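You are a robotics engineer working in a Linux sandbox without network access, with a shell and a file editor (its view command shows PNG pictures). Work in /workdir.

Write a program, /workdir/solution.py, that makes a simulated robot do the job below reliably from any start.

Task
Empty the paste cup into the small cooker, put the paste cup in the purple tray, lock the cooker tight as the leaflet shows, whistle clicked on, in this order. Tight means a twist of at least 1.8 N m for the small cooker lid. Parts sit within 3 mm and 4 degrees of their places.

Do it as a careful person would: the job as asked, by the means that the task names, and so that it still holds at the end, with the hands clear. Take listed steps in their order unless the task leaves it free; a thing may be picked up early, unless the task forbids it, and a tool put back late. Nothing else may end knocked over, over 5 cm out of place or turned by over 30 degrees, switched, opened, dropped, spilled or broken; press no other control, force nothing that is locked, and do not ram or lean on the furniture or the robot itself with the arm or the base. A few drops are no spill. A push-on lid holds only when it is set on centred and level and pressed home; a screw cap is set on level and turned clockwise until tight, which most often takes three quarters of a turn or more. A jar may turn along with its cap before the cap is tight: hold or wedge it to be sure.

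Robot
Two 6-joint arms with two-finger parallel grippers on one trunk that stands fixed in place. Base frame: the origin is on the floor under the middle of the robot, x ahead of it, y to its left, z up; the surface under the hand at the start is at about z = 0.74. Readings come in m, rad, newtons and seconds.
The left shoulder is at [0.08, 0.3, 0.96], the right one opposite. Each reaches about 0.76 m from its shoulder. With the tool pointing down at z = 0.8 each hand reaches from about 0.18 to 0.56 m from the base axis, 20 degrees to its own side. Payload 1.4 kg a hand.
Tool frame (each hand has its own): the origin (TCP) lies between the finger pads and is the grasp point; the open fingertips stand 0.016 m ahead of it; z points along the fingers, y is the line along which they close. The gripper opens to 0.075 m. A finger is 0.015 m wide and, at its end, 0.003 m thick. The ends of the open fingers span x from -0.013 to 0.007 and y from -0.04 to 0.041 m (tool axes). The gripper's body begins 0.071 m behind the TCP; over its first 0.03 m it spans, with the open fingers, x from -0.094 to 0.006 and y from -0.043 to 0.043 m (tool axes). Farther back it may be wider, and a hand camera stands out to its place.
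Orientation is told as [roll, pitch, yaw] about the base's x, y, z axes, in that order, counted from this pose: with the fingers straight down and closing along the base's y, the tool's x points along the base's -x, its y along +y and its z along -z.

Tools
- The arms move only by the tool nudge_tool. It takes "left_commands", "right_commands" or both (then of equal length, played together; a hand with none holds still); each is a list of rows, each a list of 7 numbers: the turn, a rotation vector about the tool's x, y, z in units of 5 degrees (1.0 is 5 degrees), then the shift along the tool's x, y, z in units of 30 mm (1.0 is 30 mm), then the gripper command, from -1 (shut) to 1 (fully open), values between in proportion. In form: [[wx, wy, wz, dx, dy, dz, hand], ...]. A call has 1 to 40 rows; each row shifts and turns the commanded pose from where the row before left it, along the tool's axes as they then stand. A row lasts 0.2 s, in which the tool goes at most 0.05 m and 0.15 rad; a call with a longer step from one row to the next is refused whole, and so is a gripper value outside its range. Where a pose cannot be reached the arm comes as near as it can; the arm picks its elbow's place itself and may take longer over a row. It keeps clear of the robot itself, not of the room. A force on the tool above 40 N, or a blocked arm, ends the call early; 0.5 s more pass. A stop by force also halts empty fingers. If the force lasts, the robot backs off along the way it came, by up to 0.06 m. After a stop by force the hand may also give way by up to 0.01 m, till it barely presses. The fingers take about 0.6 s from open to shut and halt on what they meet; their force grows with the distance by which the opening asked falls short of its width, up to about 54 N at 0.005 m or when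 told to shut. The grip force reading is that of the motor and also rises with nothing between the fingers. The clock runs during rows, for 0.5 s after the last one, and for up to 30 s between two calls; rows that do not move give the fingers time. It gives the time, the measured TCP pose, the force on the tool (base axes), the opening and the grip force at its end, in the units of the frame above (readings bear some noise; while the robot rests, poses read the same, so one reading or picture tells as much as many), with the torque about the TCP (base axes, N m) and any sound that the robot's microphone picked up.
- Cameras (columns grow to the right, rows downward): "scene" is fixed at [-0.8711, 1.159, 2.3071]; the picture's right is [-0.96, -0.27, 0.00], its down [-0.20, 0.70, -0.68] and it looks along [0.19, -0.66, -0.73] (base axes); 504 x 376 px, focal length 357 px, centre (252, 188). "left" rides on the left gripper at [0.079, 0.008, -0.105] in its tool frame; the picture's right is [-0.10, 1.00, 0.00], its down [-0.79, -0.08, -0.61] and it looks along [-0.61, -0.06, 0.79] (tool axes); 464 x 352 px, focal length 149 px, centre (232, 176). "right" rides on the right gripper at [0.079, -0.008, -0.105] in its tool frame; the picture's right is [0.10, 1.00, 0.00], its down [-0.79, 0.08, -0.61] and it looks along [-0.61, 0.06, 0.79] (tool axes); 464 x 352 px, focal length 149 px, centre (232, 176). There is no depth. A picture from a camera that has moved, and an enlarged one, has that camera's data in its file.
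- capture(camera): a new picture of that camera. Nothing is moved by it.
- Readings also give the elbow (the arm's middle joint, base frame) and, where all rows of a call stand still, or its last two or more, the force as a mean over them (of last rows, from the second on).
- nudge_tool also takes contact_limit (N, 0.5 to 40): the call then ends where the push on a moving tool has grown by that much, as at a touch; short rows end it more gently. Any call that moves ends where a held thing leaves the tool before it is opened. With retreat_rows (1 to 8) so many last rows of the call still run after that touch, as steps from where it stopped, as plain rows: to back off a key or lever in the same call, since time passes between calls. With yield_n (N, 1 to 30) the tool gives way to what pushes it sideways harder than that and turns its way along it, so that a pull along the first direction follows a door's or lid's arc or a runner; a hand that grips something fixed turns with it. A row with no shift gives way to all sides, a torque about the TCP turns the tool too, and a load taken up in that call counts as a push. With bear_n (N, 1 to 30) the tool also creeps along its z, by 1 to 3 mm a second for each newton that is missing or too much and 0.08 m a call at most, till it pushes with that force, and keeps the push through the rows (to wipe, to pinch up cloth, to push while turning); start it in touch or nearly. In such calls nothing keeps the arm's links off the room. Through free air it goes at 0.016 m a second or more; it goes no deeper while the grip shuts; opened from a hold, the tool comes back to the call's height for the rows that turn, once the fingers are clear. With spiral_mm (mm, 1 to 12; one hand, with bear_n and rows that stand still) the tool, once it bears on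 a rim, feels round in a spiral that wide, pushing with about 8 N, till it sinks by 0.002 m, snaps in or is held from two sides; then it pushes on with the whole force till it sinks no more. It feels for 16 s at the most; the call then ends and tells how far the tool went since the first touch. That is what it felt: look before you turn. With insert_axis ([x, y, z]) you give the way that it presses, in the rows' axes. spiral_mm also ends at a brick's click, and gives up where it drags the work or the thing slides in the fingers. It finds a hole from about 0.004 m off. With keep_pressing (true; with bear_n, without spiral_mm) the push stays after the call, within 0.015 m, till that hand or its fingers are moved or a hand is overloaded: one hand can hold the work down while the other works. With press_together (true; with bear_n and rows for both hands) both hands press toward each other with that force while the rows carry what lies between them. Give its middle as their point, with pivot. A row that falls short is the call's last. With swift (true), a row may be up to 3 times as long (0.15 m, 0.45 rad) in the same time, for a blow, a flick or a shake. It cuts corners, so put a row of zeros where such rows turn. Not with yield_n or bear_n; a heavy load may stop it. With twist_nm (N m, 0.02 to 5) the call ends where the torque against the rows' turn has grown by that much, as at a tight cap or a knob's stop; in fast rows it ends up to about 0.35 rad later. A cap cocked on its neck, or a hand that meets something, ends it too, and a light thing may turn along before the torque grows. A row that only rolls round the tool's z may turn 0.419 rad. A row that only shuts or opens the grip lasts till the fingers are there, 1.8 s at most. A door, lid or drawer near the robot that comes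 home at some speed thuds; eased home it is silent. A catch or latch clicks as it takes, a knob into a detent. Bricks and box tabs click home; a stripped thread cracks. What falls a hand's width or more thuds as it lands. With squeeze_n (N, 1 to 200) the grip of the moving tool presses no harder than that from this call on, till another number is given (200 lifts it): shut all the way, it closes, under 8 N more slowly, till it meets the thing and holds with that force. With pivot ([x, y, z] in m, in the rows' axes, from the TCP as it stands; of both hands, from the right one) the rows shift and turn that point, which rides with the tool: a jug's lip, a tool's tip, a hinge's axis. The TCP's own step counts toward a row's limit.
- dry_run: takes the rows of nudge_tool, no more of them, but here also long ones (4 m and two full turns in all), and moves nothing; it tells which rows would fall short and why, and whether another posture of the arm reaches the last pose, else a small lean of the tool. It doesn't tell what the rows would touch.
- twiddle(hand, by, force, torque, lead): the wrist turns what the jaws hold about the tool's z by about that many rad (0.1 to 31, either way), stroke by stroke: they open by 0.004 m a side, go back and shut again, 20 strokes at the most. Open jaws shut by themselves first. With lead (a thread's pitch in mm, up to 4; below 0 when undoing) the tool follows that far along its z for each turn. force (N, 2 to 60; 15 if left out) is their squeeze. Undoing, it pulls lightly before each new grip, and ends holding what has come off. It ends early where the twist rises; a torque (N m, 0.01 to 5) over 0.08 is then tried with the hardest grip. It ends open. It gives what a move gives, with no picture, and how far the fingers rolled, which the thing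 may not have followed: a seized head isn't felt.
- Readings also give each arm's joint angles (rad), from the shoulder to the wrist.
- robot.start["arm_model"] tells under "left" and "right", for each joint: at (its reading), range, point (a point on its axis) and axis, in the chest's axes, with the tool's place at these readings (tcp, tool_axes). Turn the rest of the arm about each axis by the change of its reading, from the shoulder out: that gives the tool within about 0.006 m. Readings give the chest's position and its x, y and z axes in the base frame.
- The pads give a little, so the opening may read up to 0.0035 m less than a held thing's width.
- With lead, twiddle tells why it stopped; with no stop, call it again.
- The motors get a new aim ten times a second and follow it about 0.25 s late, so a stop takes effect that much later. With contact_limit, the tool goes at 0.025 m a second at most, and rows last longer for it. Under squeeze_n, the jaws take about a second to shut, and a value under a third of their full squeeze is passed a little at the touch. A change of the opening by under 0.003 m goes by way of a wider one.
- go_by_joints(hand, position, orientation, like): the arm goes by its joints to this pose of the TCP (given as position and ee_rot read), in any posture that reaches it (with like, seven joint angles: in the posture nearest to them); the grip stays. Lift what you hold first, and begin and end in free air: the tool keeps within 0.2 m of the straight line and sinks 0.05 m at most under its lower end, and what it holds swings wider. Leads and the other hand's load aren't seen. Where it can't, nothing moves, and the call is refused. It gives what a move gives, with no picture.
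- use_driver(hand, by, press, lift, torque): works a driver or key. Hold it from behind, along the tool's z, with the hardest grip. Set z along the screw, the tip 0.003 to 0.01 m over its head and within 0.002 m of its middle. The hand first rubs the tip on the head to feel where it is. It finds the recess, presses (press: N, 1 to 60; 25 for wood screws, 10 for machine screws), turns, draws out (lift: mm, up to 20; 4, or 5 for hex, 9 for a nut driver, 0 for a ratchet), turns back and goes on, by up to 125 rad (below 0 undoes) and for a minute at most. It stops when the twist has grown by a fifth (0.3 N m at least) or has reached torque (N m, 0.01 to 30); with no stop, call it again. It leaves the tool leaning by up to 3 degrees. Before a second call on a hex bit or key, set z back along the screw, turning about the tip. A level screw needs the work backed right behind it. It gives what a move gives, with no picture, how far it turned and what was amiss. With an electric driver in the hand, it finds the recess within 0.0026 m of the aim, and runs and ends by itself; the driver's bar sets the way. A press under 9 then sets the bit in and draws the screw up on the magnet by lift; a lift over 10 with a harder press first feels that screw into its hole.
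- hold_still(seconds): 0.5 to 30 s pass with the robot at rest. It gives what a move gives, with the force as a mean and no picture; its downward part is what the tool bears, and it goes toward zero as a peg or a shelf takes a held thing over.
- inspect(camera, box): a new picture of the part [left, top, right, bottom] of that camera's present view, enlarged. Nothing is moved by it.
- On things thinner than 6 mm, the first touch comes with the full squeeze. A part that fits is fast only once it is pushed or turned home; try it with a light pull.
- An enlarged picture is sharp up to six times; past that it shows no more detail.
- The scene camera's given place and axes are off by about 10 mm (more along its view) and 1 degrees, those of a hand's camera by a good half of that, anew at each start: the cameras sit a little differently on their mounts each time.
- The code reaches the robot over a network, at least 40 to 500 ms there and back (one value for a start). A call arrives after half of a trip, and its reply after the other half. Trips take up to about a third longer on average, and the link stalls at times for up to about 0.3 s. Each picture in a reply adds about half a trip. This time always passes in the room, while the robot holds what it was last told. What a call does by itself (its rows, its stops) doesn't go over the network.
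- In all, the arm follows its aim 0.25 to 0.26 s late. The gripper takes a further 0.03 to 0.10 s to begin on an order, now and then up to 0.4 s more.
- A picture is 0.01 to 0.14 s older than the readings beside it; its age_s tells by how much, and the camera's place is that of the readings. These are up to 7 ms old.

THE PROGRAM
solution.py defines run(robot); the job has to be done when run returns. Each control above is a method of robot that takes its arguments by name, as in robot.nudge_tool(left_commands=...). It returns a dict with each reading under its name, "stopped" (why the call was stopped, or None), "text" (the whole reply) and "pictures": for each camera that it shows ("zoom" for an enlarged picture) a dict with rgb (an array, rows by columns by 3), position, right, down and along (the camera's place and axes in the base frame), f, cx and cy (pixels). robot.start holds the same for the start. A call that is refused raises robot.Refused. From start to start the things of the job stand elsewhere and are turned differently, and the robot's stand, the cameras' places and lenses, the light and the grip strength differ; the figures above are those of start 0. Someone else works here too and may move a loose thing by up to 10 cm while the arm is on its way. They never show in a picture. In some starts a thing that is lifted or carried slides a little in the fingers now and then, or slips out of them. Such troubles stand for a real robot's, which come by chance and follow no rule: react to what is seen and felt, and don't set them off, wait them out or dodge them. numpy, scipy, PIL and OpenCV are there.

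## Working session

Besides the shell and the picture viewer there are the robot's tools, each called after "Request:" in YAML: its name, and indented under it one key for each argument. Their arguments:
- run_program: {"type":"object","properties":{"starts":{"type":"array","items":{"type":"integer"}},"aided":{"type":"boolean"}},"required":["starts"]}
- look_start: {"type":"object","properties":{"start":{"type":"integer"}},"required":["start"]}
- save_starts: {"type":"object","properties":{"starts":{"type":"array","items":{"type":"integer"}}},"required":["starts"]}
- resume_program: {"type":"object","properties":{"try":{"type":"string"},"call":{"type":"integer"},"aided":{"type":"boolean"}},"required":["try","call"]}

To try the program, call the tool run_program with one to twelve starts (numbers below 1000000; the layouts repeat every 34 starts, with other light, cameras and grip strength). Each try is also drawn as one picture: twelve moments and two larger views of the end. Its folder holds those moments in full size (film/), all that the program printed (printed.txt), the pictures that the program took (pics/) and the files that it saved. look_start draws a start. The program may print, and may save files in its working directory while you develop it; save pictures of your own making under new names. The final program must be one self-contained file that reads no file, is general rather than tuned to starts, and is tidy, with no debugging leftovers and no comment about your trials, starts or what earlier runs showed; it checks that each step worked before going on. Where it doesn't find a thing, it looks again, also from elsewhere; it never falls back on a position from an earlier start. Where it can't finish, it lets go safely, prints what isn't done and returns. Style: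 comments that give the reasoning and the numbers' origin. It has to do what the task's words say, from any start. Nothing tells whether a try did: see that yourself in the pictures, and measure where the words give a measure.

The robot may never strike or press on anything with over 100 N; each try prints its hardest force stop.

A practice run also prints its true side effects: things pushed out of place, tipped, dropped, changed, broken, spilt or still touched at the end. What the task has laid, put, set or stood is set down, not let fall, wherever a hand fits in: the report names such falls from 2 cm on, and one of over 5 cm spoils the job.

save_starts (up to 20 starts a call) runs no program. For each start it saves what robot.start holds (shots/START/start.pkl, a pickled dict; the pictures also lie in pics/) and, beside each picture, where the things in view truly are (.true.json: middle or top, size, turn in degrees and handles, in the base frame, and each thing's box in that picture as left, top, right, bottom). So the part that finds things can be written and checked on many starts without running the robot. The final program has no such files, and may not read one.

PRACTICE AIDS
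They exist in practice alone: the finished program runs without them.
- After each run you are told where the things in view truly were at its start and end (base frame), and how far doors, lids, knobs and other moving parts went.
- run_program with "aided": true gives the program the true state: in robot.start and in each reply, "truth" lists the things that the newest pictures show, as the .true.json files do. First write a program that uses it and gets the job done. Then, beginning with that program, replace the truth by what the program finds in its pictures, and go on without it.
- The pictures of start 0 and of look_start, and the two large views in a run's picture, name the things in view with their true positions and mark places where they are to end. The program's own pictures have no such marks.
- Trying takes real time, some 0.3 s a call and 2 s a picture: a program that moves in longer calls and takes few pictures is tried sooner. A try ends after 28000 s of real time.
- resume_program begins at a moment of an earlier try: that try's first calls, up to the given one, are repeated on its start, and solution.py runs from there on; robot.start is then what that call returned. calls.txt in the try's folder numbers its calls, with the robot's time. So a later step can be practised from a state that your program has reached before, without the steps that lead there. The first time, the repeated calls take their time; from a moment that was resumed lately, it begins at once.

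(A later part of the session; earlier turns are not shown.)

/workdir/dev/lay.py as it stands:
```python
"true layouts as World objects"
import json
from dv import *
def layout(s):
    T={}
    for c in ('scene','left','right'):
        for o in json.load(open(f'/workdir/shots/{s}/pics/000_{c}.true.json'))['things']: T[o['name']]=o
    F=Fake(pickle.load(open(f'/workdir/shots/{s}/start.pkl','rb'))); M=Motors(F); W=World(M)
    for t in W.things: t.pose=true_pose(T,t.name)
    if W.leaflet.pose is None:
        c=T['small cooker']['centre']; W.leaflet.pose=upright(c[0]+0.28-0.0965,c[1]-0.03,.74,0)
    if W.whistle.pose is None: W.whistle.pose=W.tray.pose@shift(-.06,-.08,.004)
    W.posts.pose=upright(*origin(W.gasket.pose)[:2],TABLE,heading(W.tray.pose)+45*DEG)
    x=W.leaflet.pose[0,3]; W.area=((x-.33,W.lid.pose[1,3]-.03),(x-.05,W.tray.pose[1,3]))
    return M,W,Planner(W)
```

```bash
cd /workdir; cat src/70_job.py; cat dev/h_trace.py dev/rec.py; cat tools/build.sh tools/ed.py
```

```text
# ----------------------------------------------------------------------- job

class Job(Hands):
    """The steps in the order of the task and of the leaflet. Each may be called again after a trouble."""

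    def survey(self):
        world = self.world
        things = [thing for thing in world.things if thing.edges]
        if world.tray.pose is None:
            for arm in self.arms:
                any(world.calibrate(arm) for _ in range(2))
            self.motors.follow({arm: np.linspace(arm.q, lookout(arm, *LOOKOUTS[0]), 20) for arm in self.arms})
        self.search(things)
        posts = upright(*origin(world.gasket.world())[:2], TABLE, heading(world.tray.world()) + 45 * DEG)
        world.put(world.posts, posts, np.zeros(6), world.tray)
        feet = np.vstack([place(thing.world(), thing.skin[(thing.skin[:, 2] == 0) & (
            (length(thing.skin) < 0.1) | (thing is world.tray))]) for thing in things])[:, :2]
        world.area = feet.min(0) + 0.02, feet.max(0) - 0.02

    def aim_cup(self):
        """Hold the cup over the pot, tipped by 30 degrees, well short of running. Gives the poses for the whole pour."""
        cup, pot = self.world.cup, self.world.pot
        arm = cup.holder()
        score, poses = self.plan.pour(arm, cup.pose)
        if not np.isfinite(score):
            self.free_hands()
            raise Trouble("the cup cannot be tipped over the pot as it is held")
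        before, path = pot.world(), arm.solve(pot.world() @ poses @ invert(cup.pose))
        watcher = self.watch(arm, place(before, pot.skin), path[[0, 3, 7, -1]])
        self.motors.follow({arm: path[:4]}, 0.5)
        self.see(arm, cup)
        if not self.gripped(arm, cup) or pot not in self.scan(watcher) or not self.unmoved(pot, before):
            self.motors.follow({arm: path[3::-1]}, 0.5)
            self.check_grip(arm, cup)
            raise Trouble("the pot is not where it was")
        return poses

    def empty_cup(self):
        cup, pot = self.world.cup, self.world.pot
        cup.full = True
        for _ in range(3):
            if not cup.holder():
                if lean(cup.world()) > 45 * DEG:
                    raise Trouble("the cup has fallen over with the paste in it")
                score, arm, tool = self.plan.transfer(cup, self.plan.tray_places(), pour=True)
                if not np.isfinite(score):
                    raise Trouble("no grasp of the cup allows pouring")
                self.pick(arm, cup, tool)
        if not cup.holder():
            raise Trouble("the cup keeps moving")
        arm, poses = cup.holder(), self.aim_cup()
        path = arm.solve(pot.world() @ poses @ invert(cup.pose))
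        self.motors.follow({arm: path[4:]}, 0.28)
        # The paste is thick: it gets time, and a light shake for what clings.
        self.motors.send({arm: [arm.command]}, rest=20)
        self.motors.follow({arm: path[[-2, -1, -2, -1]]}, 0.8)
        self.motors.send({arm: [arm.command]}, rest=15)
        cup.full, cup.weight = False, 0.6
        self.bear(cup)
        cup.spots = [(STEEL, points, weight) for _, points, weight in cup.spots]
        self.motors.follow({arm: path[::-1]}, 0.6)
        self.see(arm, cup)

    def stow_cup(self):
        world, cup = self.world, self.world.cup
        self.fetch(cup, self.plan.tray_places)
        self.set_down(cup, self.plan.tray_places)
        arm = self.look_at(cup)
        if world.floor(cup.world()) == TABLE or lean(cup.world()) > 10 * DEG:
            raise Trouble("the cup does not stand in the tray")
        # From above, paste colours the whole inside of the cup; a drop on the lip hardly counts.
        inside = [(YELLOW, np.vstack([ring(radius, 0.072, 12) for radius in (0.007, 0.014, 0.02)]), 1)]
        if world.shoot(arm, world.frame(arm, [cup])).spot_score(invert(arm.camera()) @ cup.world(), inside) > 0.15:
            raise Trouble("there is still paste in the cup", redo=self.empty_cup)

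    def seated(self, thing, support, height, play):
        """Whether a thing sits level, within its play of a support's axis, and at most 4 mm too high."""
        pose = invert(support.world()) @ thing.world()
        return length(origin(pose)[:2]) < play and abs(pose[2, 3] - height) < 0.004 and lean(pose) < 3 * DEG

    def seat_gasket(self):
        gasket, pot = self.world.gasket, self.world.pot
        # The outer finger comes to rest on the rim or just inside it, with the gasket in its recess or at the top of it.
        goal = Goal(pot, shift(z=POT_TOP)[None], entry=0.0)
        self.fetch(gasket, lambda: goal)
        arm, (_, seat, watcher) = gasket.holder(), self.carry(gasket, lambda: goal)
        self.lower(gasket, goal, seat, watcher)
        if not self.seated(gasket, pot, POT_TOP - 0.0005, 0.0025):
            raise Trouble("the gasket has strayed on the way down")
        self.release(gasket, pot, opening=0.013)  # any wider, and that finger would shove the pot
        pot.spots[0] = (GLOSS, *pot.spots[0][1:])  # the rim now looks black as well as grey
        seen = self.see(watcher, gasket, pot) + self.see(arm, gasket, pot)
        if gasket not in seen or not self.seated(gasket, pot, GASKET_SEAT, 0.003):
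            raise Trouble("the gasket does not lie in its seat")

    def set_lid(self):
        gasket, lid, pot = self.world.gasket, self.world.lid, self.world.pot
        if pot.parent is lid:
            return
        goal = Goal(pot, upright(0, 0, LID_SEAT, LOCK_TURN)[None], entry=0.008)
        self.fetch(lid, lambda: goal)
        gasket.hidden = pot.hidden = False
        arm, (_, seat, watcher) = lid.holder(), self.carry(lid, lambda: goal)
        if not self.seated(gasket, pot, GASKET_SEAT, 0.004):
            raise Trouble("the gasket has left its seat", redo=self.seat_gasket)
        gasket.hidden = True
        self.lower(lid, goal, seat, watcher)
        self.press(lid, 3.0)
        # A lid that has missed rests on the rim, 9 mm higher.
        if lid not in self.see(watcher, lid, pot) or not self.seated(lid, pot, LID_SEAT, 0.005):
            raise Trouble("the lid has not dropped into its seat")
        # The first 10 degrees take little twist and bring the lugs under the rim; then it must not be lifted again.
        arc = pot.world() @ turn(2, np.linspace(0, -10, 11) * DEG) @ invert(pot.world())
        try:
            self.motors.follow({arm: arm.solve(arc @ arm.tool())}, 0.15, touch=True)
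        finally:
            self.release(lid, pot)
        self.see(watcher, lid, pot)

    def lock_angle(self):
        return -heading(self.world.pot.pose)

    def squeeze(self, roles, poses):
        """Push the lid's handle on in short steps until it stands. Gives the handles' angles and the twist felt."""
        pot, radius = self.world.pot.world(), roles[0][2]
        angles, push, twist, stops = np.array([0, self.lock_angle()]), 0.4, 0.0, 0
        while push < 1.6 * TWIST and stops < 3:
            # Both hands push along one line, so that the cooker does not slide.
            across, goal = (pot @ turn(2, angles.mean()))[:3, 1], angles[1] - LOCK_STEP
            for arm, way, *_ in roles:
                arm.force, arm.point = way * push / radius * across, PUSH_POINT
            try:
                self.motors.follow({arm: self.plan.line(arm, tool) for arm, tool in poses(0, goal).items()}, 0.15, True)
            except Trouble:  # the robot may take a stiff spot for a blocked arm
                stops += 1
            x, y, z = np.transpose([place(invert(pot) @ arm.tool(), PUSH_POINT[None])[0] for arm, *_ in roles])
            before, now = angles, np.arctan2(y + [0.014, -0.014], x)
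            if now[1] - now[0] < -8 * DEG or abs(z - [PUSH_HEIGHT[1], PUSH_HEIGHT[-1]]).max() > 0.013:
                break  # a hand has slipped off, or there is no stop
            # Friction makes the hand that holds read low, so the smaller reading is a lower bound.
            felt = min(abs(arm.wrench[2] + np.cross(origin(arm.tool() - pot), arm.wrench[3:])[2]) for arm in self.arms)
            angles, twist = now, max(twist, felt)
            headway = np.diff(before - now)[0] / LOCK_STEP
            if felt > TWIST and headway < 0.4:
                break
            push += 0.05 + 0.35 * np.clip(1 - headway, 0, 1)
        for arm in self.arms:
            arm.force = np.zeros(3)
        return angles, twist

    def tighten(self):
        """One hand's shut fingers stop the pot's handle while the other's push the lid's handle onto it."""
        world, plan, lid, pot = self.world, self.plan, self.world.lid, self.world.pot
        roles = plan.pushers(pot.world())
        if roles is None:
            raise Trouble("the handles are out of reach")

        def poses(pot_angle, lid_angle):
            return {arm: plan.push_poses(pot.world(), way, pot_angle if way > 0 else lid_angle, *pose)
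                    for arm, way, *pose in roles}

        for arm, *_ in roles:
            q = arm.solve(shift(z=0.05) @ poses(-8 * DEG, self.lock_angle() + 8 * DEG)[arm])
            if arm is roles[0][0]:
                self.make_way(arm, q)
            arm.opening = 0.0
            self.travel(arm, q)
        beside = poses(-5 * DEG, self.lock_angle() + 5 * DEG)
        self.motors.follow({arm: plan.line(arm, tool) for arm, tool in beside.items()}, 0.3)
        for arm, tool in beside.items():
            if length(origin(arm.tool() - tool)) > 0.015:
                raise Trouble("something is in the way beside the handles")
            self.settle(arm, PUSH_POINT, place(tool, PUSH_POINT[None])[0], gauge(tool, 6, 4, 2))
        touching = poses(0, self.lock_angle())
        self.motors.follow({arm: plan.line(arm, tool) for arm, tool in touching.items()}, 0.15, touch=True)
        angles, twist = self.squeeze(roles, poses)
        apart = poses(angles[0] - 6 * DEG, angles[1] + 6 * DEG)
        world.couple(pot.world() @ turn(2, angles[1]), max(angles[1] - angles[0], 0))
        self.motors.send({arm: np.linspace(arm.command, arm.aim(arm.solve(tool)), 8) for arm, tool in apart.items()})
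        for arm in self.arms:
            self.rise(arm, 0.07, 0.4)
        self.look_at(lid)
        if self.lock_angle() < 6 * DEG and twist < 1.0:
            world.put(pot, pot.world(), spread(0.2, 3, 3, 0.3))
            pot.hidden = True
            raise Trouble("the lid turns freely", redo=self.set_lid)
        if self.lock_angle() > 6 * DEG or twist < TWIST:
            raise Trouble("the lid is not tight")

    def press_whistle(self):
        """Press the whistle onto the pin, at one spot after another until it is heard to snap."""
        whistle, lid = self.world.whistle, self.world.lid
        # At first it is only lowered half way onto the pin, so that it presses little if it misses.
        goal = Goal(lid, shift(z=PIN_TOP - 0.005)[None], entry=0.005)
        self.fetch(whistle, lambda: goal)
        _, seat, watcher = self.carry(whistle, lambda: goal)
        self.motors.heard = ""
        # It finds the pin from 2.8 mm off. The hand's camera tells distances worst, so these are tried first.
        aside = (seat @ invert(whistle.pose))[:3, 1]
        for offset in ((0, 0), (4, 0), (-4, 0), (2, 3), (-2, -3), (2, -3), (-2, 3), (8, 0), (-8, 0)):
            way = np.dot(offset, [np.cross(aside, UP), aside]) / 1000
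            self.lower(whistle, goal, shift(*way[:2]) @ seat, watcher)
            for force in (1, 3, 5, 8):
                self.press(whistle, force)
                if "snap" in self.motors.heard:
                    self.press(whistle, 0)
                    return self.release(whistle, lid)
            self.bear(whistle)
            self.rise(whistle.holder(), 0.012)
        raise Trouble("the whistle has not clicked on")

    def click_whistle(self):
        whistle, lid = self.world.whistle, self.world.lid
        if whistle.parent is not lid:
            self.press_whistle()
        self.world.put(whistle, lid.world() @ shift(z=WHISTLE_SEAT), spread(1, 0, 1, 2), lid)
        self.look_at(whistle)

    def withdraw(self):
        with contextlib.suppress(Trouble):
            self.free_hands()
        for arm in self.arms:
            self.park(arm)
            thing = self.world.held(arm)
            if thing:  # no proper place was found for it, so it is lowered to the table where it is parked
                self.rise(arm, TABLE - place(thing.world(), thing.skin)[:, 2].min())
                self.release(thing)

    def work(self, steps):
        """Carry out steps of (method, things needed, words) in order. Gives the words for those not done."""
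        methods, index, fresh = [step[0] for step in steps], 0, True
        troubles = dict.fromkeys(methods, 0)
        while index < len(steps) and max(troubles.values()) < 6:
            method, needed, _ = steps[index]
            try:
                if not fresh:
                    self.recover(needed, again=troubles[method] % 3 == 2)
                method()
                index, fresh = index + 1, True
            except Trouble as trouble:
                print("Trouble: %s." % trouble)
                troubles[method] += 1
                index, fresh = methods.index(trouble.redo or method), False
        return [words for _, _, words in steps[index:]]


def run(robot):
    job = Job(robot)
    tray, pot, lid, cup, gasket, whistle, *_ = job.world.things
    undone = job.work([
        (job.survey, [], "find the things"),
        (job.empty_cup, [cup, pot], "empty the paste cup into the cooker"),
        (job.stow_cup, [cup, tray], "put the cup in the tray"),
        (job.seat_gasket, [gasket, pot], "lay the gasket in the rim"),
        (job.set_lid, [lid, pot], "set the lid on"),
        (job.tighten, [lid], "turn the lid tight"),
        (job.click_whistle, [whistle, lid], "click the whistle on")])
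    undone += job.work([(job.withdraw, [], "clear the hands")])
    print("Not done: %s." % "; ".join(undone) if undone else "All steps are done.")
# ---- dev: trace
import traceback, json as _json
NAMES={'tray':'purple tray','lid':'small cooker lid','pot':'small cooker','cup':'paste cup','gasket':'gasket','whistle':'red-topped whistle','leaflet':'leaflet'}
def true_pose(truth,name):
    o=truth.get(NAMES.get(name))
    if o is None or name=='leaflet': return None
    a=o['yaw']*DEG; off={'pot':0.054,'lid':0.0625}.get(name,0); x,y=o['centre'][0]-off*np.cos(a),o['centre'][1]-off*np.sin(a)
    return upright(x,y,o['foot_top_z'][0],a if name in('pot','lid','tray') else 0)
def fm(v,k=1e3,n=1): return '('+','.join(('%.'+str(n)+'f')%(x*k) for x in np.ravel(v))+')'
def nm(a): return a.name if hasattr(a,'name') else ('goal:'+nm(a.support) if isinstance(a,Goal) else ('%.3g'%a if isinstance(a,float) else (a if isinstance(a,str) else '')))
R=None; J=None; DEPTH=[0]; PICS=True
def stamp(): return '%3d %5.1f '%(R.n,R.last['time_s'])+' '*DEPTH[0]
def traced(cls,name,after=None,pre=True):
    f=getattr(cls,name)
    def g(self,*a,**k):
        if pre: say(stamp()+name,*[nm(x) for x in a])
        DEPTH[0]+=1
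        try: r=f(self,*a,**k)
        except Trouble as t:
            if not getattr(t,'said',0): t.said=1; say(stamp()+'TROUBLE',t)
            raise
        finally: DEPTH[0]-=1
        if after:
            o=after(self,r,*a,**k)
            if o: say(stamp()+o)
        return r
    setattr(cls,name,g)
def dots(im,px,col,s,r=1.0):
    for u,v in px:
        if abs(u)<3000 and abs(v)<3000: cv2.circle(im,(int(round((u*s-.5)*16)),int(round((v*s-.5)*16))),int(r*16),col,-1,cv2.LINE_AA,4)
def a_find(W,ok,pic,t):
    if not PICS: return ('+' if ok else 'MISS')+' %s %s'%(pic.arm.name[0],t.name)+('' if t.pose is None else ' s%.2f'%W.visible(pic,t,t.world())[1]) if not ok and t.pose is not None and W.visible(pic,t,t.world())[1]>.1 else None
    e=R.log[-1]
    if 'im' not in e.keys():
        im=cv2.resize(e['cam']['rgb'],None,fx=2,fy=2,interpolation=cv2.INTER_CUBIC); m=cv2.resize(pic.free,None,fx=2,fy=2,interpolation=cv2.INTER_NEAREST)
        im[cv2.morphologyEx(m,cv2.MORPH_GRADIENT,np.ones((2,2)))>0]=(0,255,255); 
        for x in R.log: x.pop('im',None)
        e['im']=im
    share=0
    if t.pose is not None:
        rows,share=W.visible(pic,t,t.world())
        if len(rows): dots(e['im'],pic.project(invert(pic.arm.camera())@t.world(),rows[:,:3])[0],(0,255,0) if ok else (255,0,0),2)
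    cv2.imwrite('v%03d.jpg'%e['n'],e['im'][...,::-1],[1,88])
    if not ok and share<.3 and e['box'] is None: return
    T=true_pose(R.truth,t.name) if NAMES[t.name] in R.fresh else None; o=''
    if t.pose is not None:
        P=t.world(); o=' at'+fm(origin(P),1,4)+('y%.1f'%(heading(P)/DEG) if t.turns else '')+' l%.1f'%(lean(P)/DEG)
        tr=R.truth.get(NAMES[t.name],{})
        if T is not None and tr.get('tilt',0)>3: o+=' tilt%d mid'%tr['tilt']+fm(place(P,(t.skin.min(0)+t.skin.max(0))[None]/2)[0]-tr['centre'])
        elif T is not None: o+=' err'+fm(origin(P)-origin(T))+('y%.1f'%(((heading(P)-heading(T))/DEG+90)%180-90) if t.turns else '')
    n=getattr(W,'note',None); W.note=None
    return '%s %s %s s%.1f%s %s'%('+' if ok else 'MISS',pic.arm.name[0],t.name,share,o,'' if n is None else ' '.join('%.2f/%.2f'%x for x in n[0])+' !%d'%n[1])
def a_settle(H,r,arm,point,goal,allowed): return 'settled '+fm(allowed@(place(arm.tool(),point[None])[0]-goal),1)
def a_straight(H,r,arm,tool,*a,**k): return 'straight %s to%s miss%s rot%s'%(arm.name[0],fm(origin(tool),1,3),fm(origin(arm.tool())-origin(tool)),fm(difference(tool,arm.tool())[:3],1/DEG))
def a_travel(H,r,arm,*qs): return 'travel %s %s t%d miss%s'%(arm.name[0],fm(origin(arm.tool()),1,3),np.arccos(-arm.tool()[2,2])/DEG,fm(min((arm.q-q for q in qs),key=length),1/DEG))
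def rel(arm):
    W=J.world; t=W.held(arm)
    if t is None: return ''
    b=W.lid if t is W.whistle else W.pot; P=t.world(); d=origin(P)-origin(b.world())
    return ' %s rel%s l%.1f'%(t.name,fm(d),lean(P)/DEG)+(' y%.1f'%(heading(invert(b.world())@P)/DEG) if t.turns else '') if length(d[:2])<.03 else ' z%.4f'%P[2,3]
traced(World,'detect',lambda W,ok,pic,t:'detect %s %s '%(t.name,ok)+' '.join('%.2f,%.2f,%d'%x for x in getattr(W,'scores',[]) if isinstance(x,tuple))[:100]+(' l%.0f'%(lean(t.world())/DEG) if ok else '') if t.handled else None,False)
traced(World,'find',a_find,False); traced(Hands,'settle',a_settle,False); traced(Hands,'straight',a_straight,False); traced(Hands,'travel',a_travel,False)
traced(Motors,'adjust',lambda M,r,arm,c:'adjust'+fm(c,1/DEG,2)+rel(arm),False)
traced(Motors,'jaws',lambda M,r,arm,o:'jaws %s %.0f -> %.1f'%(arm.name[0],o*1e3,arm.width*1e3)+rel(arm),False)
traced(Motors,'exert',lambda M,r,arm,l,p:'lean %.1f%s F%s %s'%(l[2],rel(arm),fm(arm.wrench[3:],1),M.heard),False)
traced(Motors,'sink',lambda M,r,arm,p,d:'sink %.1f%s F%s lead%s %s'%(d*1e3,rel(arm),fm(arm.wrench[3:],1),fm(arm.lead(),1/DEG),M.heard),False)
def a_follow(M,r,paths,*a,**k):
    if all(length(a.force[:2])>0 for a in M.arms):
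        P=J.world.pot.world(); return 'push %.1fN '%length(M.arms[0].force)+' '.join('%s tip%s tw%.2f F%s'%(a.name[0],fm(place(invert(P)@a.tool(),PUSH_POINT[None]),1e3,0),a.wrench[2]+np.cross(origin(a.tool())-origin(P),a.wrench[3:])[2],fm(a.wrench[3:],1,0)) for a in M.arms)
traced(Motors,'follow',a_follow,False)
traced(Job,'squeeze',lambda J,r,*a:'SQUEEZED %s twist %.2f'%(fm(r[0],1/DEG),r[1]),False)
def a_seated(H,r,t,s,h,play):
    P=invert(s.world())@t.world(); return 'SEATED %s %s %s up %.1f tilt %.1f yaw %.1f'%(r,t.name,fm(origin(P)[:2]),(P[2,3]-h)*1e3,lean(P)/DEG,heading(P)/DEG)
traced(Job,'seated',a_seated,False)
for n in 'search look_at pick carry lower release set_down recover'.split(): traced(Hands,n)
for n in 'survey empty_cup stow_cup seat_gasket set_lid tighten click_whistle'.split(): traced(Job,n)
_init=Job.__init__
def _job(self,robot):
    global J; J=self; _init(self,robot)
Job.__init__=_job
#CUT
# state is saved at each step's start; RESUME = (run dir, call) goes on from there
RESUME=None
ARM=('q','foot','play','reading','offset','mount','command','lag','bias','force','point','opening','width','travel','wrench')
def dump(step):
    W=J.world; pickle.dump(dict(step=step,start=R.start0,arms=[{k:getattr(a,k) for k in ARM} for a in J.arms],cov=W.cov,area=W.area,truth=R.truth,rng=W.random,fall=J.fall,
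        things=[(t.pose,getattr(t.parent,'name',None),t.hidden,t.weight,t.spots,t.handled,t.full) for t in W.things],fallen=[t.fallen for t in W.things]),open('state%03d.pkl'%R.n,'wb'))
_work=Job.work
def work(self,steps):
    global RESUME
    if RESUME:
        S=RESUME; RESUME=None; W=self.world; W.cov,W.area=S['cov'],S['area']; by={x.name:x for x in (*W.things,*self.arms)}
        W.random=S.get('rng',W.random); self.fall=S.get('fall')
        for t,f in zip(W.things,S.get('fallen',[])): t.fallen=f
        for a,d in zip(self.arms,S['arms']): a.__dict__.update(d)
        for t,(t.pose,p,t.hidden,t.weight,t.spots,t.handled,t.full) in zip(W.things,S['things']): t.parent=by.get(p)
        steps=steps[[s[0].__name__ for s in steps].index(S['step']):]
    return _work(self,steps)
Job.work=work
LIMIT=3; _recover=Hands.recover
def recover(self,needed,again):
    global LIMIT; LIMIT-=1
    if LIMIT<0: raise SystemExit('too many troubles')
    for a in self.arms:
        t=self.world.held(a)
        if t and not self.gripped(a,t): say(stamp()+'LOST',t.name,fm(origin(t.world()),1,3))
    return _recover(self,needed,again)
Hands.recover=recover
def saving(name):
    f=getattr(Job,name)
    def g(self): dump(name); return f(self)
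    g.__name__=name; setattr(Job,name,g)
for n in 'survey empty_cup stow_cup seat_gasket set_lid tighten click_whistle'.split(): saving(n)
_run=run
def run(robot):
    global R,RESUME; R=Rec(robot); t0=_time.time(); R.start0=robot.start
    if RESUME:
        R.replay(RESUME[0],RESUME[-1]); R.n=RESUME[1]; RESUME=pickle.load(open('/workdir/runs/%s/state%03d.pkl'%RESUME[:2],'rb')); R.start=R.start0=RESUME['start']; R.truth=RESUME['truth']; R.last=R.start
    try: _run(R)
    except SystemExit: say('ABORTED')
    except BaseException: say(traceback.format_exc()); raise
    finally:
        for x in R.log: x.pop('im',None)
        R.save(); say('real %.0f s, %d calls, %d pictures'%(_time.time()-t0,R.n,len(R.log)),{k:round(v) for k,v in R.t.items()},'cpu %.0f'%_time.process_time())
# ---- dev harness
import pickle, time as _time
np.set_printoptions(precision=4, suppress=True, linewidth=200)
def say(*a):
    with open('say.txt', 'a') as f: print(*a, file=f)
class Rec:
    def __init__(s, robot):
        s.robot = robot; s.start = robot.start; s.Refused = robot.Refused; s.n = 0; s.t = {}; s.log = []; s.moves = []; s.last = robot.start; s.truth = {o['name']: o for o in robot.start.get('truth', [])}; s.fresh = []; s.old = {}
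    def __getattr__(s, k):
        def f(**kw):
            s.n += 1; t0 = _time.time(); r = s.old.pop(s.n, None) or getattr(s.robot, k)(**kw); s.t[k] = s.t.get(k, 0) + _time.time() - t0
            for l in r['text'].splitlines():
                if r.get('stopped') or any(w in l for w in ('short', 'reach', 'heard', 'clear')): say('    TEXT', l[:200]) if ':' not in l[:30] or any(w in l for w in ('short', 'reach', 'heard', 'clear', 'stop')) else 0
            if 'left_position' in r: s.last = r; s.moves.append((s.n, {a: b for a, b in r.items() if a not in ('pictures', 'truth')}))
            if r.get('truth'): s.truth.update({o['name']: o for o in r['truth']}); s.fresh = [o['name'] for o in r['truth']]
            if k in ('capture', 'inspect'):
                s.log.append(dict(n=s.n, h=kw['camera'], box=kw.get('box'), cam=list(r['pictures'].values())[0], r={a: b for a, b in s.last.items() if a not in ('pictures', 'text', 'truth')}, truth=dict(s.truth), fresh=s.fresh))
            return r
        return f
    def replay(s, d, last):
        L = pickle.load(open('/workdir/runs/%s/log.pkl' % d, 'rb'))
        s.old = {n: dict(dict(text=''), **m) for n, m in L['moves'] if n <= last}
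        s.old.update({e['n']: dict(text='', pictures={'x': e['cam']}, truth=[e['truth'][k] for k in e['fresh']]) for e in L['log'] if e['n'] <= last})
    def save(s): pickle.dump(dict(start={k: v for k, v in s.start.items() if k != 'pictures'}, log=s.log, moves=s.moves), open('log.pkl', 'wb'))
#!/bin/bash
# build.sh [harness]: joins src/ into lib.py; solution.py is that, plus a dev harness if one is named
cd /workdir; python3 - "$@" <<'P'
import glob,sys
t="\n\n\n".join(open(f).read().strip("\n") for f in sorted(glob.glob("src/*.py")))+"\n"
open("dev/lib.py","w").write(t)
if sys.argv[1:]==["final"]: t="".join(l for l in t.splitlines(True) if "#DEV" not in l)
if len(sys.argv)>1:
    open("solution.py","w").write(t+("" if sys.argv[1]=="final" else "".join("\n\n"+open(f).read() for f in sys.argv[1:])))
P
s=path=None
def edit(p):
    global s,path
    import glob
    path=glob.glob('/workdir/src/%s*'%p)[0] if '/' not in p else p; s=open(path).read()
def sub(a,b,n=1):
    global s
    assert s.count(a)==n,(s.count(a),a); s=s.replace(a,b); open(path,'w').write(s)
def between(a,b,new):
    global s
    assert s.count(a)==1,(s.count(a),a)
    i=s.index(a); j=s.index(b,i) if b else len(s); s=s[:i]+new+s[j:]; open(path,'w').write(s)
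```

```bash
cd /workdir; cat dev/mock.py; cat tools/mock.sh; ls dev; cat dev/x.py | head -60
```

```text
"kinematic mock: python3 dev/mock.py [-v] [-d] starts"
import sys; sys.path[:0]=['/workdir/dev']
from lay import *
import traceback, io, contextlib
DROP=next((a[2:] for a in sys.argv if a[:2]=='-x'),None)
low=lambda t:place(t.world(),t.skin)[:,2].min() if lean(t.world())>.7 else origin(t.world())[2]
BLANK=np.zeros((352,464,3),np.uint8)
WHISTLE_SEAT=.037
class Mock:
    class Refused(Exception): pass
    def __init__(s,n,disturb):
        s.M,s.W,s.P=layout(n%34); s.start=s.M.robot.start; s.t=0; s.n=0; s.pics=0; s.rng=np.random.default_rng(n); s.cpu=time.process_time(); s.notes=[]; s.T={t.name:t for t in s.W.things}
        for a in s.M.arms: a.cmd=a.tool(); a.frozen=False
        s.victim=s.T[s.rng.choice(['cup','pot','gasket','lid','whistle'])] if disturb else None; s.drop=s.T[DROP] if DROP else None; s.fall=s.rng.integers(1,25); s.snapped=False; s.poured=False; s.worst={}
    def support(s,t):
        W=s.W; p=t.world(); rel=lambda b: length((origin(p)-origin(b.world()))[:2])
        if t is W.gasket and rel(W.pot)<0.02: return W.pot,TABLE+POT_TOP
        if t is W.lid and rel(W.pot)<0.02: return W.pot,TABLE+LID_SEAT+0.009*(rel(W.pot)>0.0045)
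        if t is W.whistle and rel(W.lid)<0.01: return W.lid,origin(W.lid.world())[2]+WHISTLE_SEAT+0.0095*(rel(W.lid)>0.004)
        return None,W.floor(p)
    def disturb(s,a):
        v=s.victim
        if v is None or v.parent is not None or s.t<12 or length(origin(a.tool())-origin(v.world()))>0.2: return
        for _ in range(200):
            d=s.rng.uniform(-.1,.1,2); p=shift(*d)@v.pose@turn(2,s.rng.uniform(-.3,.3))
            if .04<length(d)<.1 and s.P.room_at(v,p[None])[0]>0.01 and s.W.floor(p)==s.W.floor(v.pose) and p[0,3]<s.W.area[1][0]+0.02:
                v.pose=p; s.notes.append('moved %s t%.0f'%(v.name,s.t)); break
        s.victim=None
    def nudge_tool(s,**kw):
        if s.n>260: raise TimeoutError
        W=s.W; text=''; stopped=None; rows={a:kw[a.name+'_commands'] for a in s.M.arms if a.name+'_commands' in kw}; n=len(next(iter(rows.values()))); assert 1<=n<=40
        for i in range(n):
            for a,r in rows.items():
                r=np.array(r[i]); assert length(r[:3])*5*DEG<=.15 and length(r[3:6])*.03<=.05 and abs(r[6])<=1
                a.cmd=a.cmd@small_move(np.r_[r[:3]*5*DEG,r[3:6]*.03]); c=a.solve(a.cmd); held=W.held(a)
                if a.slack(c)<-.01*DEG: s.notes.append('limit %s call %d'%(a.name,s.n+1))
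                a.force,a.point=(held.weight*UP,place(held.pose,held.centre)[0]) if held else (np.zeros(3),np.zeros(3))
                lead=c-a.sag(a.q)-a.q; q=np.where(abs(lead)>LAG*1.2,c-a.sag(a.q)-np.sign(lead)*LAG*s.rng.uniform(.8,1.2,6),a.q); old=a.q; a.q=q; a.frozen=False
                if held and held is s.drop and (s.poured or held is not W.cup) and low(held)>TABLE+.04 and (held is not W.cup or lean(held.world())<.1):
                    s.fall-=1
                    if s.fall<0:
                        for _ in range(500):
                            p=upright(*(origin(held.world())[:2]+s.rng.normal(size=2)*.06),TABLE,s.rng.uniform(0,7)); p[2,3]=W.floor(p); p=p@shift(-.02,0,.014 if held is W.whistle else .0247)@turn(1,np.pi/2)
                            if s.P.room_at(held,p[None])[0]>0.002 and gap(W.tray,W.tray.world(),balls(place(p,held.skin),0.))>0: break
                        held.pose,held.parent=p,None; s.notes.append('fell(%.2f,%.2f,%d)'%(*origin(p)[:2],np.arctan2(p[1,2],p[0,2])/DEG)); s.drop=held=None; stopped='left the tool'
                if held:
                    down=getattr(a,'down',None)
                    if down and low(held)<down[0]+.001:
                        ang=heading(a.cmd@invert(down[2])); b=shift(*origin(a.tool(down[1])@held.pose))
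                        a.q=a.solve(b@turn(2,ang*(abs(ang)>3*DEG))@invert(b)@a.tool(down[1]))
                    else:
                        sup,z=s.support(held); a.down=None
                        if z>low(held) and origin(a.tool()-a.tool(old))[2]<0:
                            a.q=a.q+SHOULDER*(z-low(held))/a.jacobian(a.q,origin(held.pose))[2,1]; a.down=(z,a.q,a.cmd)
                            pass
                    if held is W.whistle and length(origin(held.world()-W.lid.world())[:2])<.004 and origin(held.world()-W.lid.world())[2]<.041 and not s.snapped: s.snapped=True; text+='heard: snap'
                    if held is W.cup and lean(held.world())>100*DEG: s.poured=True
                a.lastc=c
                if a.width<.001 and W.lid.parent is W.pot:
                    tip=place(invert(W.pot.world())@a.tool(),PUSH_POINT[None])[0]
                    was=place(invert(W.pot.world())@a.tool(old),PUSH_POINT[None])[0]
                    if was[0]>.1 and (was[2]<.095 and tip[1]>-.014 and was[1]<0 or .1<was[2]<.13 and tip[1]<.014 and was[1]>0): a.q=old; a.frozen=True; tip=was
                    if .1<tip[2]<.13 and tip[1]>0 and tip[0]>.1: W.lid.pose=upright(0,0,LID_SEAT,min(heading(W.lid.pose),max(0,np.arctan2(tip[1]-.014,tip[0])-.1*a.frozen)))
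                o=(r[6]+1)/2*OPEN
                if held and o>s.P.holds[held].width+.003:
                    sup,z=s.support(held); p=held.world(); off=low(held)-z
                    if off>.003: s.notes.append('%s fell %.0f'%(held.name,off*1e3))
                    p=shift(z=-off)@p if lean(p)>.7 else upright(*origin(p)[:2],z-.003*(held is W.gasket and sup is W.pot),heading(p)); held.parent=sup; held.pose=p if sup is None else invert(sup.world())@p
                    if sup: s.notes.append('%s%.1f'%(held.name[0],length(held.pose[:2,3])*1e3)+('/%.1f'%(heading(held.pose)/DEG) if held.turns else ''))
                    else: s.notes.append(held.name[0].upper()+'_'*int(lean(p)>.7)+'%d'%s.n)
                    held=None; a.down=False
                if not held and o==0 and a.width>.002:
                    for t,h in s.P.holds.items():
                        if length(origin(t.world()@h.tools)-origin(a.tool())).min()<.011 and not t.holder(): t.pose=invert(a.tool())@t.world(); t.parent=a; held=t; z=invert(t.pose); k=np.degrees(np.arctan2(-z[2,0],-z[2,2])); s.notes+=['%s@%d'%(t.name[0],k)]*int(bool(t.side) and not 20<k<60)
                a.width=s.P.holds[held].width if held else o
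                s.disturb(a)
                if i%2==0:
                    oth=s.P.other(a); tch=[t for t in W.things if t.name not in('tray','leaflet','posts')]
                    near=[t for t in tch if length(origin(t.world())-origin(a.tool()))<t.size+.03]
                    room=s.P.clearance(a,a.q,a.width,held,None,touch=near,others=s.P.bulk(oth,oth.q))
                    if room<0 and not (a.width<.001 and oth.width<.001 and room>-.012): s.worst[s.n+1]=min(room,s.worst.get(s.n+1,0))
            if stopped:
                for a in rows: a.cmd=a.tool()
                break
        s.t+=.2*n+.8; s.n+=1; r={'stopped':stopped,'text':text,'time_s':s.time()}
        for a in s.M.arms:
            T=a.tool(); k=a.name+'_'
            r.update({k+'position':origin(T),k+'ee_rot':Rotation.from_matrix((T@DOWN)[:3,:3]).as_euler('xyz'),k+'width':a.width,k+'wrist_torque':[0,0,2.5*a.frozen],k+'contact_force':[0,0,0]})
        return r
    def time(s): return s.t+time.process_time()-s.cpu
    def capture(s,camera,box=None):
        s.n+=1; s.pics+=1; s.t+=.8; L=s.start['pictures'][camera]; k=1 if box is None else 464/(box[2]-box[0]); b=box or [0,0]
        return {'text':'','pictures':{camera:dict(rgb=BLANK,f=L['f']*k,cx=(L['cx']-b[0])*k,cy=(L['cy']-b[1])*k)}}
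    inspect=capture
def adopt(W,pic,t):
    T=MOCK.T[t.name]; p=T.world()@shift(*MOCK.rng.normal(size=3)*[.0003,.0003,0])
    if not t.turns and t.pose is not None and lean(invert(p)@t.world())<.5: p=p@turn(2,heading(invert(p)@t.world()))
    elif t.side and lean(p)>.7: p=p@turn(2,np.arctan2(-p[2,1],-p[2,0]))
    if t.pose is None: t.parent=None
    t.pose=np.eye(4); t.pose=invert(t.world())@p; return True
def track(W,pic,t,slack):
    T=MOCK.T[t.name].world(); rows,share=W.visible(pic,t,t.world())
    return share>.2 and len(rows)>=14 and lean(invert(T)@t.world())<.5 and length(origin(T)-origin(t.world()))<.004+3*max([x[3] for x in slack],default=-1) and adopt(W,pic,t)
def detect(W,pic,t):
    T=MOCK.T[t.name].world(); eye=origin(pic.arm.camera())
    if not t.edges: return adopt(W,pic,t)
    rows,share=W.visible(pic,t,T); t.fallen|=bool(lean(T)>1)
    return length(origin(T)-eye)<1.6*(eye[2]-TABLE) and share>.55 and (not t.turns or (rows[:,0]>.095).sum()>14) and adopt(W,pic,t)
def squeeze(J,roles,poses):
    MOCK.W.lid.pose=upright(0,0,LID_SEAT,0); J.motors.follow({a:J.plan.line(a,t) for a,t in poses(0,0).items()},.15,touch=True); MOCK.t+=25; return np.zeros(2),2.7
Job.squeeze=squeeze; World.track=track; World.detect=detect; World.calibrate=lambda W,a:True
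V='-v' in sys.argv
if V:
    G=dict(vars(lib)); src=open('/workdir/dev/h_trace.py').read().split('#CUT')[0]
    lib.PUSH_FORCE=0
    class RR: truth={}; fresh=[]; n=property(lambda s:MOCK.n); last=property(lambda s:{'time_s':MOCK.time()})
    G.update(say=print); exec(src,G); G['R']=RR(); G['PICS']=False
if __name__=='__main__':
  for n in [int(a) for a in sys.argv[1:] if a[0]!='-'] or range(34):
    MOCK=Mock(n,'-d' in sys.argv); out=io.StringIO()
    try:
        with contextlib.redirect_stdout(sys.stdout if V else out): lib.run(MOCK)
    except Exception: print(traceback.format_exc()[-900:])
    print(n,'t%.0f c%d p%d'%(MOCK.time(),MOCK.n,MOCK.pics),' '.join(dict.fromkeys(MOCK.notes)),dict(list({k:round(v*1e3) for k,v in MOCK.worst.items()}.items())[:5]) or '','|',out.getvalue().replace('\n',' ').replace('Trouble: ','').replace('All steps are done.','OK')[:420],flush=True)
#!/bin/bash
# mock.sh [-d]: all layouts on two cores
cd /workdir; export OMP_NUM_THREADS=1 OPENBLAS_NUM_THREADS=1
python3 dev/mock.py $1 $(seq ${2:-0} 2 $((${2:-0}+33))) > tmp/mockA.txt 2>&1 & python3 dev/mock.py $1 $(seq $((${2:-0}+1)) 2 $((${2:-0}+33))) > tmp/mockB.txt 2>&1; wait; sort -n tmp/mockA.txt tmp/mockB.txt > tmp/mock.txt
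__pycache__
arm0.py
ba.py
bench.py
dv.py
h_collect.py
h_fric.py
h_kin.py
h_probe.py
h_shape.py
h_trace.py
kin.py
lay.py
lib.py
mock.py
rec.py
replay.py
rig.py
t_guard.py
t_lying.py
t_lying2.py
t_plan_lying.py
t_route.py
vis.py
x.py
x_guard.py
x_guard2.py
RESUME=('031_start10',0,108)
def tl():
    t=R.truth['small cooker lid']; p=R.truth['small cooker']; u=lambda o,k:np.array(o['centre'][:2])-k*np.array([np.cos(np.radians(o['yaw'])),np.sin(np.radians(o['yaw']))])
    W=J.world; P=invert(W.pot.world())@W.lid.world(); P=turn(2,-heading(P))@P
    return 'TRUE z%.3f t%d f%.3f pitch %.1f y%d d%s | est pitch %.1f roll %.1f %s'%(t['centre'][2],t['tilt'],t['foot_top_z'][0],(t['centre'][2]-.0248-t['foot_top_z'][0])/.1515/DEG,(t['yaw']-p['yaw'])%360,fm(u(t,.0625)-u(p,.054)),-P[2,0]/DEG,P[2,1]/DEG,fm(origin(P)))
def set_lid(self):
        gasket, lid, pot = self.world.gasket, self.world.lid, self.world.pot
        goal = Goal(pot, upright(0, 0, LID_SEAT, LOCK_TURN)[None], entry=0.008)
        self.fetch(lid, lambda: goal)
        gasket.hidden = pot.hidden = False
        arm, (_, seat, watcher) = lid.holder(), self.carry(lid, lambda: goal)
        gasket.hidden = True
        self.lower(lid, goal, seat, watcher)
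        self.press(lid, 3.0)
        def look(w): self.see(watcher, lid, pot); say('XX',w,tl(),fm(arm.wrench[:3],1,2),fm(arm.wrench[3:],1,1))
        look('pressed')
        for bias,dx,f in ((2.5,0,0),(2.5,.0015,1.5),(2.5,-.0015,0)):
            self.bear(lid); self.rise(arm,.02); look('risen')
            seat=upright(0,0,LID_SEAT,LOCK_TURN)@shift(dx-.08)@turn(1,-bias*DEG)@shift(.08)
            self.lower(lid, goal, seat, watcher); look('sunk')
            self.press(lid,f); look('press %d'%f)
            arm.force=np.zeros(3)
            self.motors.jaws(arm,0.046); look('open')
            self.motors.jaws(arm,0.0); look('shut')
            self.motors.exert(arm,-6*UP,np.zeros(3)); look('tip 6')
            self.motors.exert(arm,-0*UP,np.zeros(3))
        raise SystemExit
Job.set_lid=set_lid
```

```bash
cd /workdir; cat tools/log.sh tools/around.sh; cat dev/t_guard.py; grep -h "TEXT" runs/03[0-7]_*/say.txt | sed 's/[0-9.]\+/N/g' | sort | uniq -c | sort -rn | head -20
```

```text
#!/bin/bash
# log.sh DIR [from [to]]: the trace without routine sightings of other things
d=$(ls -d /workdir/runs/*_start$1 | tail -1); [ -d "/workdir/runs/$1" ] && d=/workdir/runs/$1
awk -v a=${2:-0} -v b=${3:-9999} '{n=$1+0; if ($1 ~ /^[0-9]+$/) cur=n} cur>=a && cur<=b' $d/say.txt | grep -v -E "travel . \(0.(29|30).,-?0.4[78].,1.0|\+ . tray|search $" | sed -E 's/ +/ /g' | cut -c1-170
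#!/bin/bash
# around.sh RUN before after filter: the trace around each trouble
d=/workdir/runs/$1
for n in $(grep TROUBLE $d/say.txt | awk '{print $1}' | uniq | sed -n "${5:-1,9}p"); do echo "--- $1 @$n"; /workdir/tools/log.sh $1 $((n-$2)) $((n+$3)) 2>/dev/null | grep -v -E "${4:-XXXX}|joints allow|TEXT stopped" | cut -c1-150; done
import sys,pickle,re; sys.path[:0]=['/workdir/dev']
from lib import *
from scipy.optimize import minimize
np.set_printoptions(precision=3,suppress=True,linewidth=200)
S,out=pickle.load(open('runs/036_start11/guard.pkl','rb')); a=Arm(S,'left'); D=[]
for Q,t in out:
    m=re.search(r'\(row (\d+): ([^;]*);',t)
    if m and 'body' in m[2]: D.append((Q[int(m[1])-1],True))
    elif not m: D.append((Q[-1],False))
    else: print(t[:150])
def parts(q): return [p for i,p in enumerate(arm_parts(a,q,.075)) if i!=5]
if __name__=='__main__':
  names='f1 f2 body wrist cam fore link'.split()
  G=np.array([[min(gap(s,np.eye(4),p) for s in SHELF) for p in parts(q)] for q,b in D]); B=np.array([b for q,b in D])
  print(len(D),B.sum())
  for k,n in enumerate(names):
    s=G.argmin(1)==k
    print(n,'blocked at',np.sort(G[s&B].min(1)*1e3).round().astype(int),'\n   free at',np.sort(G[s&~B].min(1)*1e3).round().astype(int))
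     12     TEXT heard: snap
      9     TEXT left hand out of reach, approached as far as the arm can: row N (row N: the arm would meet the robot's body; short by N m and N rad)
      7     TEXT left joints allow a turn about the tool's z of: [N, -N]
      5     TEXT stopped in row N (left hand): the held thing left the tool; the commanded pose is now the measured one
      4     TEXT stopped in row N (right hand): the held thing left the tool; the commanded pose is now the measured one
      4     TEXT right joints allow a turn about the tool's z of: [N, -N]
      2     TEXT left hand out of reach, approached as far as the arm can: row N (row N: the arm would meet the other arm; short by N m and N rad)
      2     TEXT heard: thud
      1     TEXT stops so far: N
      1     TEXT stopped in row N (left hand): the arm was blocked (hand on something outside); the commanded pose is now the measured one
```

```bash
cd /workdir; cat dev/replay.py; tools/log.sh 031_start4 0 400 2>/dev/null | grep -n -A14 "pick.*cup" | head -40; grep -h -A1 "jaws . 0 ->" runs/03[01]_*/say.txt | head -0; for d in runs/02[6-9]_* runs/03[01]_*; do [ -f $d/say.txt ] && awk -v d=$d '/ pick /{p=1} p&&/jaws . 0 ->/{q=1} q&&/(MISS|\+) . (cup|gasket|whistle)/{print d, $0; p=q=0} /carry|TROUBLE/{p=q=0}' $d/say.txt; done | sed -E 's/ +/ /g' | grep -c "+"; for d in runs/02[6-9]_* runs/03[01]_*; do [ -f $d/say.txt ] && awk -v d=$d '/ pick /{p=1} p&&/jaws . 0 ->/{q=1} q&&/(MISS|\+) . (cup|gasket|whistle)/{print d, $0; p=q=0} /carry|TROUBLE/{p=q=0}' $d/say.txt; done | sed -E 's/ +/ /g' | grep MISS
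```

```text
"replay.py rundir from to [things] [-v n,n]: the vision again on logged pictures; from must be a step start"
import sys,re; sys.path[:0]=['/workdir/dev']
from dv import *
def restore(d,n,M,W):
    S=pickle.load(open(d+'/state%03d.pkl'%n,'rb')); W.cov,W.area=S['cov'],S['area']; by={x.name:x for x in (*W.things,*M.arms)}
    for a,x in zip(M.arms,S['arms']): a.__dict__.update(x)
    T=S['things']
    if len(T)==7: T=T[:6]+[(None,None,False,0,[])]+T[6:]; W.cov=np.insert(np.insert(W.cov,[36]*6,0,0),[36]*6,0,1)
    for t,(t.pose,p,t.hidden,t.weight,t.spots,*more) in zip(W.things,T): t.parent=by.get(p); t.handled,t.full=more or (False,False)
SKIP=None
def steps(d): return [(int(m[1]),m[2]) for m in re.finditer(r'^ *(\d+) +[\d.]+ (survey|empty_cup|stow_cup|seat_gasket|set_lid|tighten|click_whistle)',open(d+'/say.txt').read(),re.M)]
def replay(d,a,b,names=None,show=(),hook=None,quiet=False):
    L=pickle.load(open(d+'/log.pkl','rb')); pics={e['n']:e for e in L['log']}
    L['start']['pictures']=None; F=Fake(L['start']); M=Motors(F); W=World(M); P=Planner(W); a and restore(d,a,M,W); by={t.name:t for t in W.things}; ims=[]; out=[]
    moves=dict(L.get('moves',[])); text=open(d+'/say.txt').read().splitlines(); picking=None; pushed=False
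    if not a:
        for e in L['log'][:2]: at(F,M,e); W.calibrate(M.arms[e['h']=='right'])
        W.leaflet.pose=true_pose(L['log'][-1]['truth'],'leaflet')
    for l in text:
        m=re.match(r' *(\d+) +[\d.]+ +(.*)',l)
        if not m: continue
        n,w=int(m[1]),m[2].split()
        if n<a or n>b or not w: continue
        for k in sorted(moves):
            if k<=n:
                r=moves.pop(k)
                if k>a: M.take({**r,'text':''})
        if w[0]=='pick': picking=by[w[2]]
        if w[0]=='LOST': t=by[w[1]]; t.pose=t.parent=None
        if w[0]=='lower' and w[1]=='lid': W.gasket.hidden=True
        if w[0]=='jaws' and w[2]=='0' and picking:
            arm=M.arms[w[1]=='r']; t=picking; t.handled=True; picking=None; tools=P.holds[t].tools.reshape(-1,4,4); here=invert(t.world())@arm.tool()
            tool=tools[np.argmin(length(difference(here,tools)*[1,1,1,5,5,5]))]
            if 'moves' in L: grip=invert(here); grip=shift(y=-(grip@tool)[1,3])@grip
            else: grip=invert(invert(t.world())@shift(z=.002*(t is W.gasket))@t.world()@tool)
            W.put(t,arm.tool()@grip,slip(1.8,1,.6),arm)
        if w[0]=='push': pushed=True
        if w[0]=='look_at' and pushed: pushed=False; W.loosen(W.pot,spread(0,3,3,0)); W.put(W.lid,W.pot.world()@upright(0,0,LID_SEAT,0),spread(.5,3,1,1),W.pot)
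        if w[0]=='release':
            t=by[w[1]]; sup=by.get(w[2]) if len(w)>2 else None
            if sup is None: W.put(t,upright(*origin(t.world())[:2],W.floor(t.world()),heading(t.world())),spread(.3,3,4,.5))
            else: W.put(t,t.world(),spread(2,2,2,2),sup)
        if w[0] in('+','MISS') and n>a and n in pics:
            e=pics[n]; t=by[w[2]]; arm=M.arms[e['h']=='right']
            if 'pic' not in e:
                for x in pics.values(): x.pop('pic',None)
                at(F,M,e); e['pic']=W.shoot(arm)
            if SKIP and SKIP(W,e,t): continue
            W.note=None; W.scores=''; t0=time.time(); ok=W.find(e['pic'],t); T=true_pose(e['truth'],t.name) if NAMES[t.name] in e['fresh'] else None
            if hook: hook(W,e,t,ok)
            if n in show: ims=[x for x in ims if x[0]!=n]+[(n,overlay(W,e['pic'],e['cam']['rgb'],[x for x in W.things[1:6] if not x.hidden]))]
            if names and t.name not in names: continue
            o=''
            if t.pose is not None and T is not None:
                sup=W.lid if t is W.whistle else W.pot; S=true_pose(e['truth'],sup.name); er=(origin(t.world())-origin(T))*1e3
                low=place(t.world(),t.skin)[:,2].min(); er[2]=(low-T[2,3])*1e3
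                o='err(%.1f,%.1f,%.1f) l%.1f/%s'%(*er,lean(t.world())/DEG,e['truth'][NAMES[t.name]].get('tilt'))+(' y%.1f'%(wrap(2*(heading(t.world())-heading(T)))/DEG/2) if t.turns else '')
                if t is not sup and length(origin(T-S)[:2])<.03: o+=' REL(%.1f,%.1f)'%tuple(er[:2]-origin(sup.world()-S)[:2]*1e3)
            out.append('%d %s %s %s%s s%.1f %s %s'%(n,'+' if ok else 'MISS',e['h'][0],t.name,'*' if t.holder() else '',0 if t.pose is None else W.visible(e['pic'],t,t.world())[1],o,'' if W.note is None else ' '.join('%.2f/%.2f'%x for x in W.note[0])+' !%d'%W.note[1])+' %s %.1fs'%(W.scores,time.time()-t0))
            if not quiet: print(out[-1],flush=True)
    if ims: mont([x[1] for x in ims],'/workdir/tmp/m.png',2,.8)
    return out
if __name__=='__main__':
    A=sys.argv[1:]; show=()
    if '-v' in A: i=A.index('-v'); show=[int(x) for x in A[i+1].split(',')]; A=A[:i]
    d='/workdir/runs/'+A[0]; a=int(A[1]) if A[1].isdigit() else [n for n,s in steps(d) if s==A[1]][0]
    replay(d,a,int(A[2]) if A[2][0]!='+' else a+int(A[2]),A[3].split(',') if len(A)>3 else None,show)
24: 9 15.9 pick right cup 
25- 10 24.4 travel r (0.383,-0.292,0.896) t53 miss(0.4,0.1,-0.4,0.7,-0.8,0.4)
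26- 11 24.4 MISS r tray s0.8 at(0.3957,0.1958,0.7401)y-79.3 l0.4 err(-48.3,-50.2,0.1)y-88.3 0.39/0.48 !3
27- 11 24.4 + r pot s0.8 at(0.5087,-0.1307,0.7399)y151.3 l0.1 err(2.9,3.3,-0.1)y1.3 0.65/0.24 0.89/0.71 !2
28- 11 24.4 + r lid s0.2 at(0.5282,-0.4740,0.7399)y178.0 l0.2 err(11.9,1.4,-0.1)y2.0 0.82/0.99 !9
29- 11 24.4 + r cup s0.9 at(0.3815,-0.2903,0.7406) l0.9 err(3.5,4.7,0.6) 0.84/0.87 !2
30- 11 24.4 MISS r gasket s1.0 at(0.4480,0.1930,0.7499) l0.4 err(-5.0,1.0,-4.1) 0.39/0.28 !9
31- 11 24.4 + r whistle s0.8 at(0.4805,0.3405,0.7400) l0.0 err(-9.5,0.5,-4.0) 0.70/0.19 !1
32- 12 28.7 straight r to(0.382,-0.290,0.843) miss(-3.4,-0.4,-3.2) rot(-0.2,0.4,0.5)
33- 13 28.7 + r cup s1.0 at(0.3816,-0.2907,0.7409) l0.5 err(3.6,4.3,0.9) 0.80/0.42 !2
34- 14 31.9 straight r to(0.382,-0.291,0.788) miss(-2.4,0.9,-1.7) rot(-0.2,0.3,-0.2)
35- 14 31.9 settled (-0.8,0.7,-0.4)
36- 15 33.3 jaws r 0 -> 52.9
37- 16 36.6 straight r to(0.380,-0.290,0.847) miss(-0.1,-0.1,0.7) rot(0.0,-0.0,-0.1)
38- 17 36.6 MISS r cup s0.4 at(0.3809,-0.2896,0.8016) l0.4 err(7.9,5.4,31.6) 0.33/0.24 !5
38
runs/031_start4 17 36.6 MISS r cup s0.4 at(0.3809,-0.2896,0.8016) l0.4 err(7.9,5.4,31.6) 0.33/0.24 !5
```

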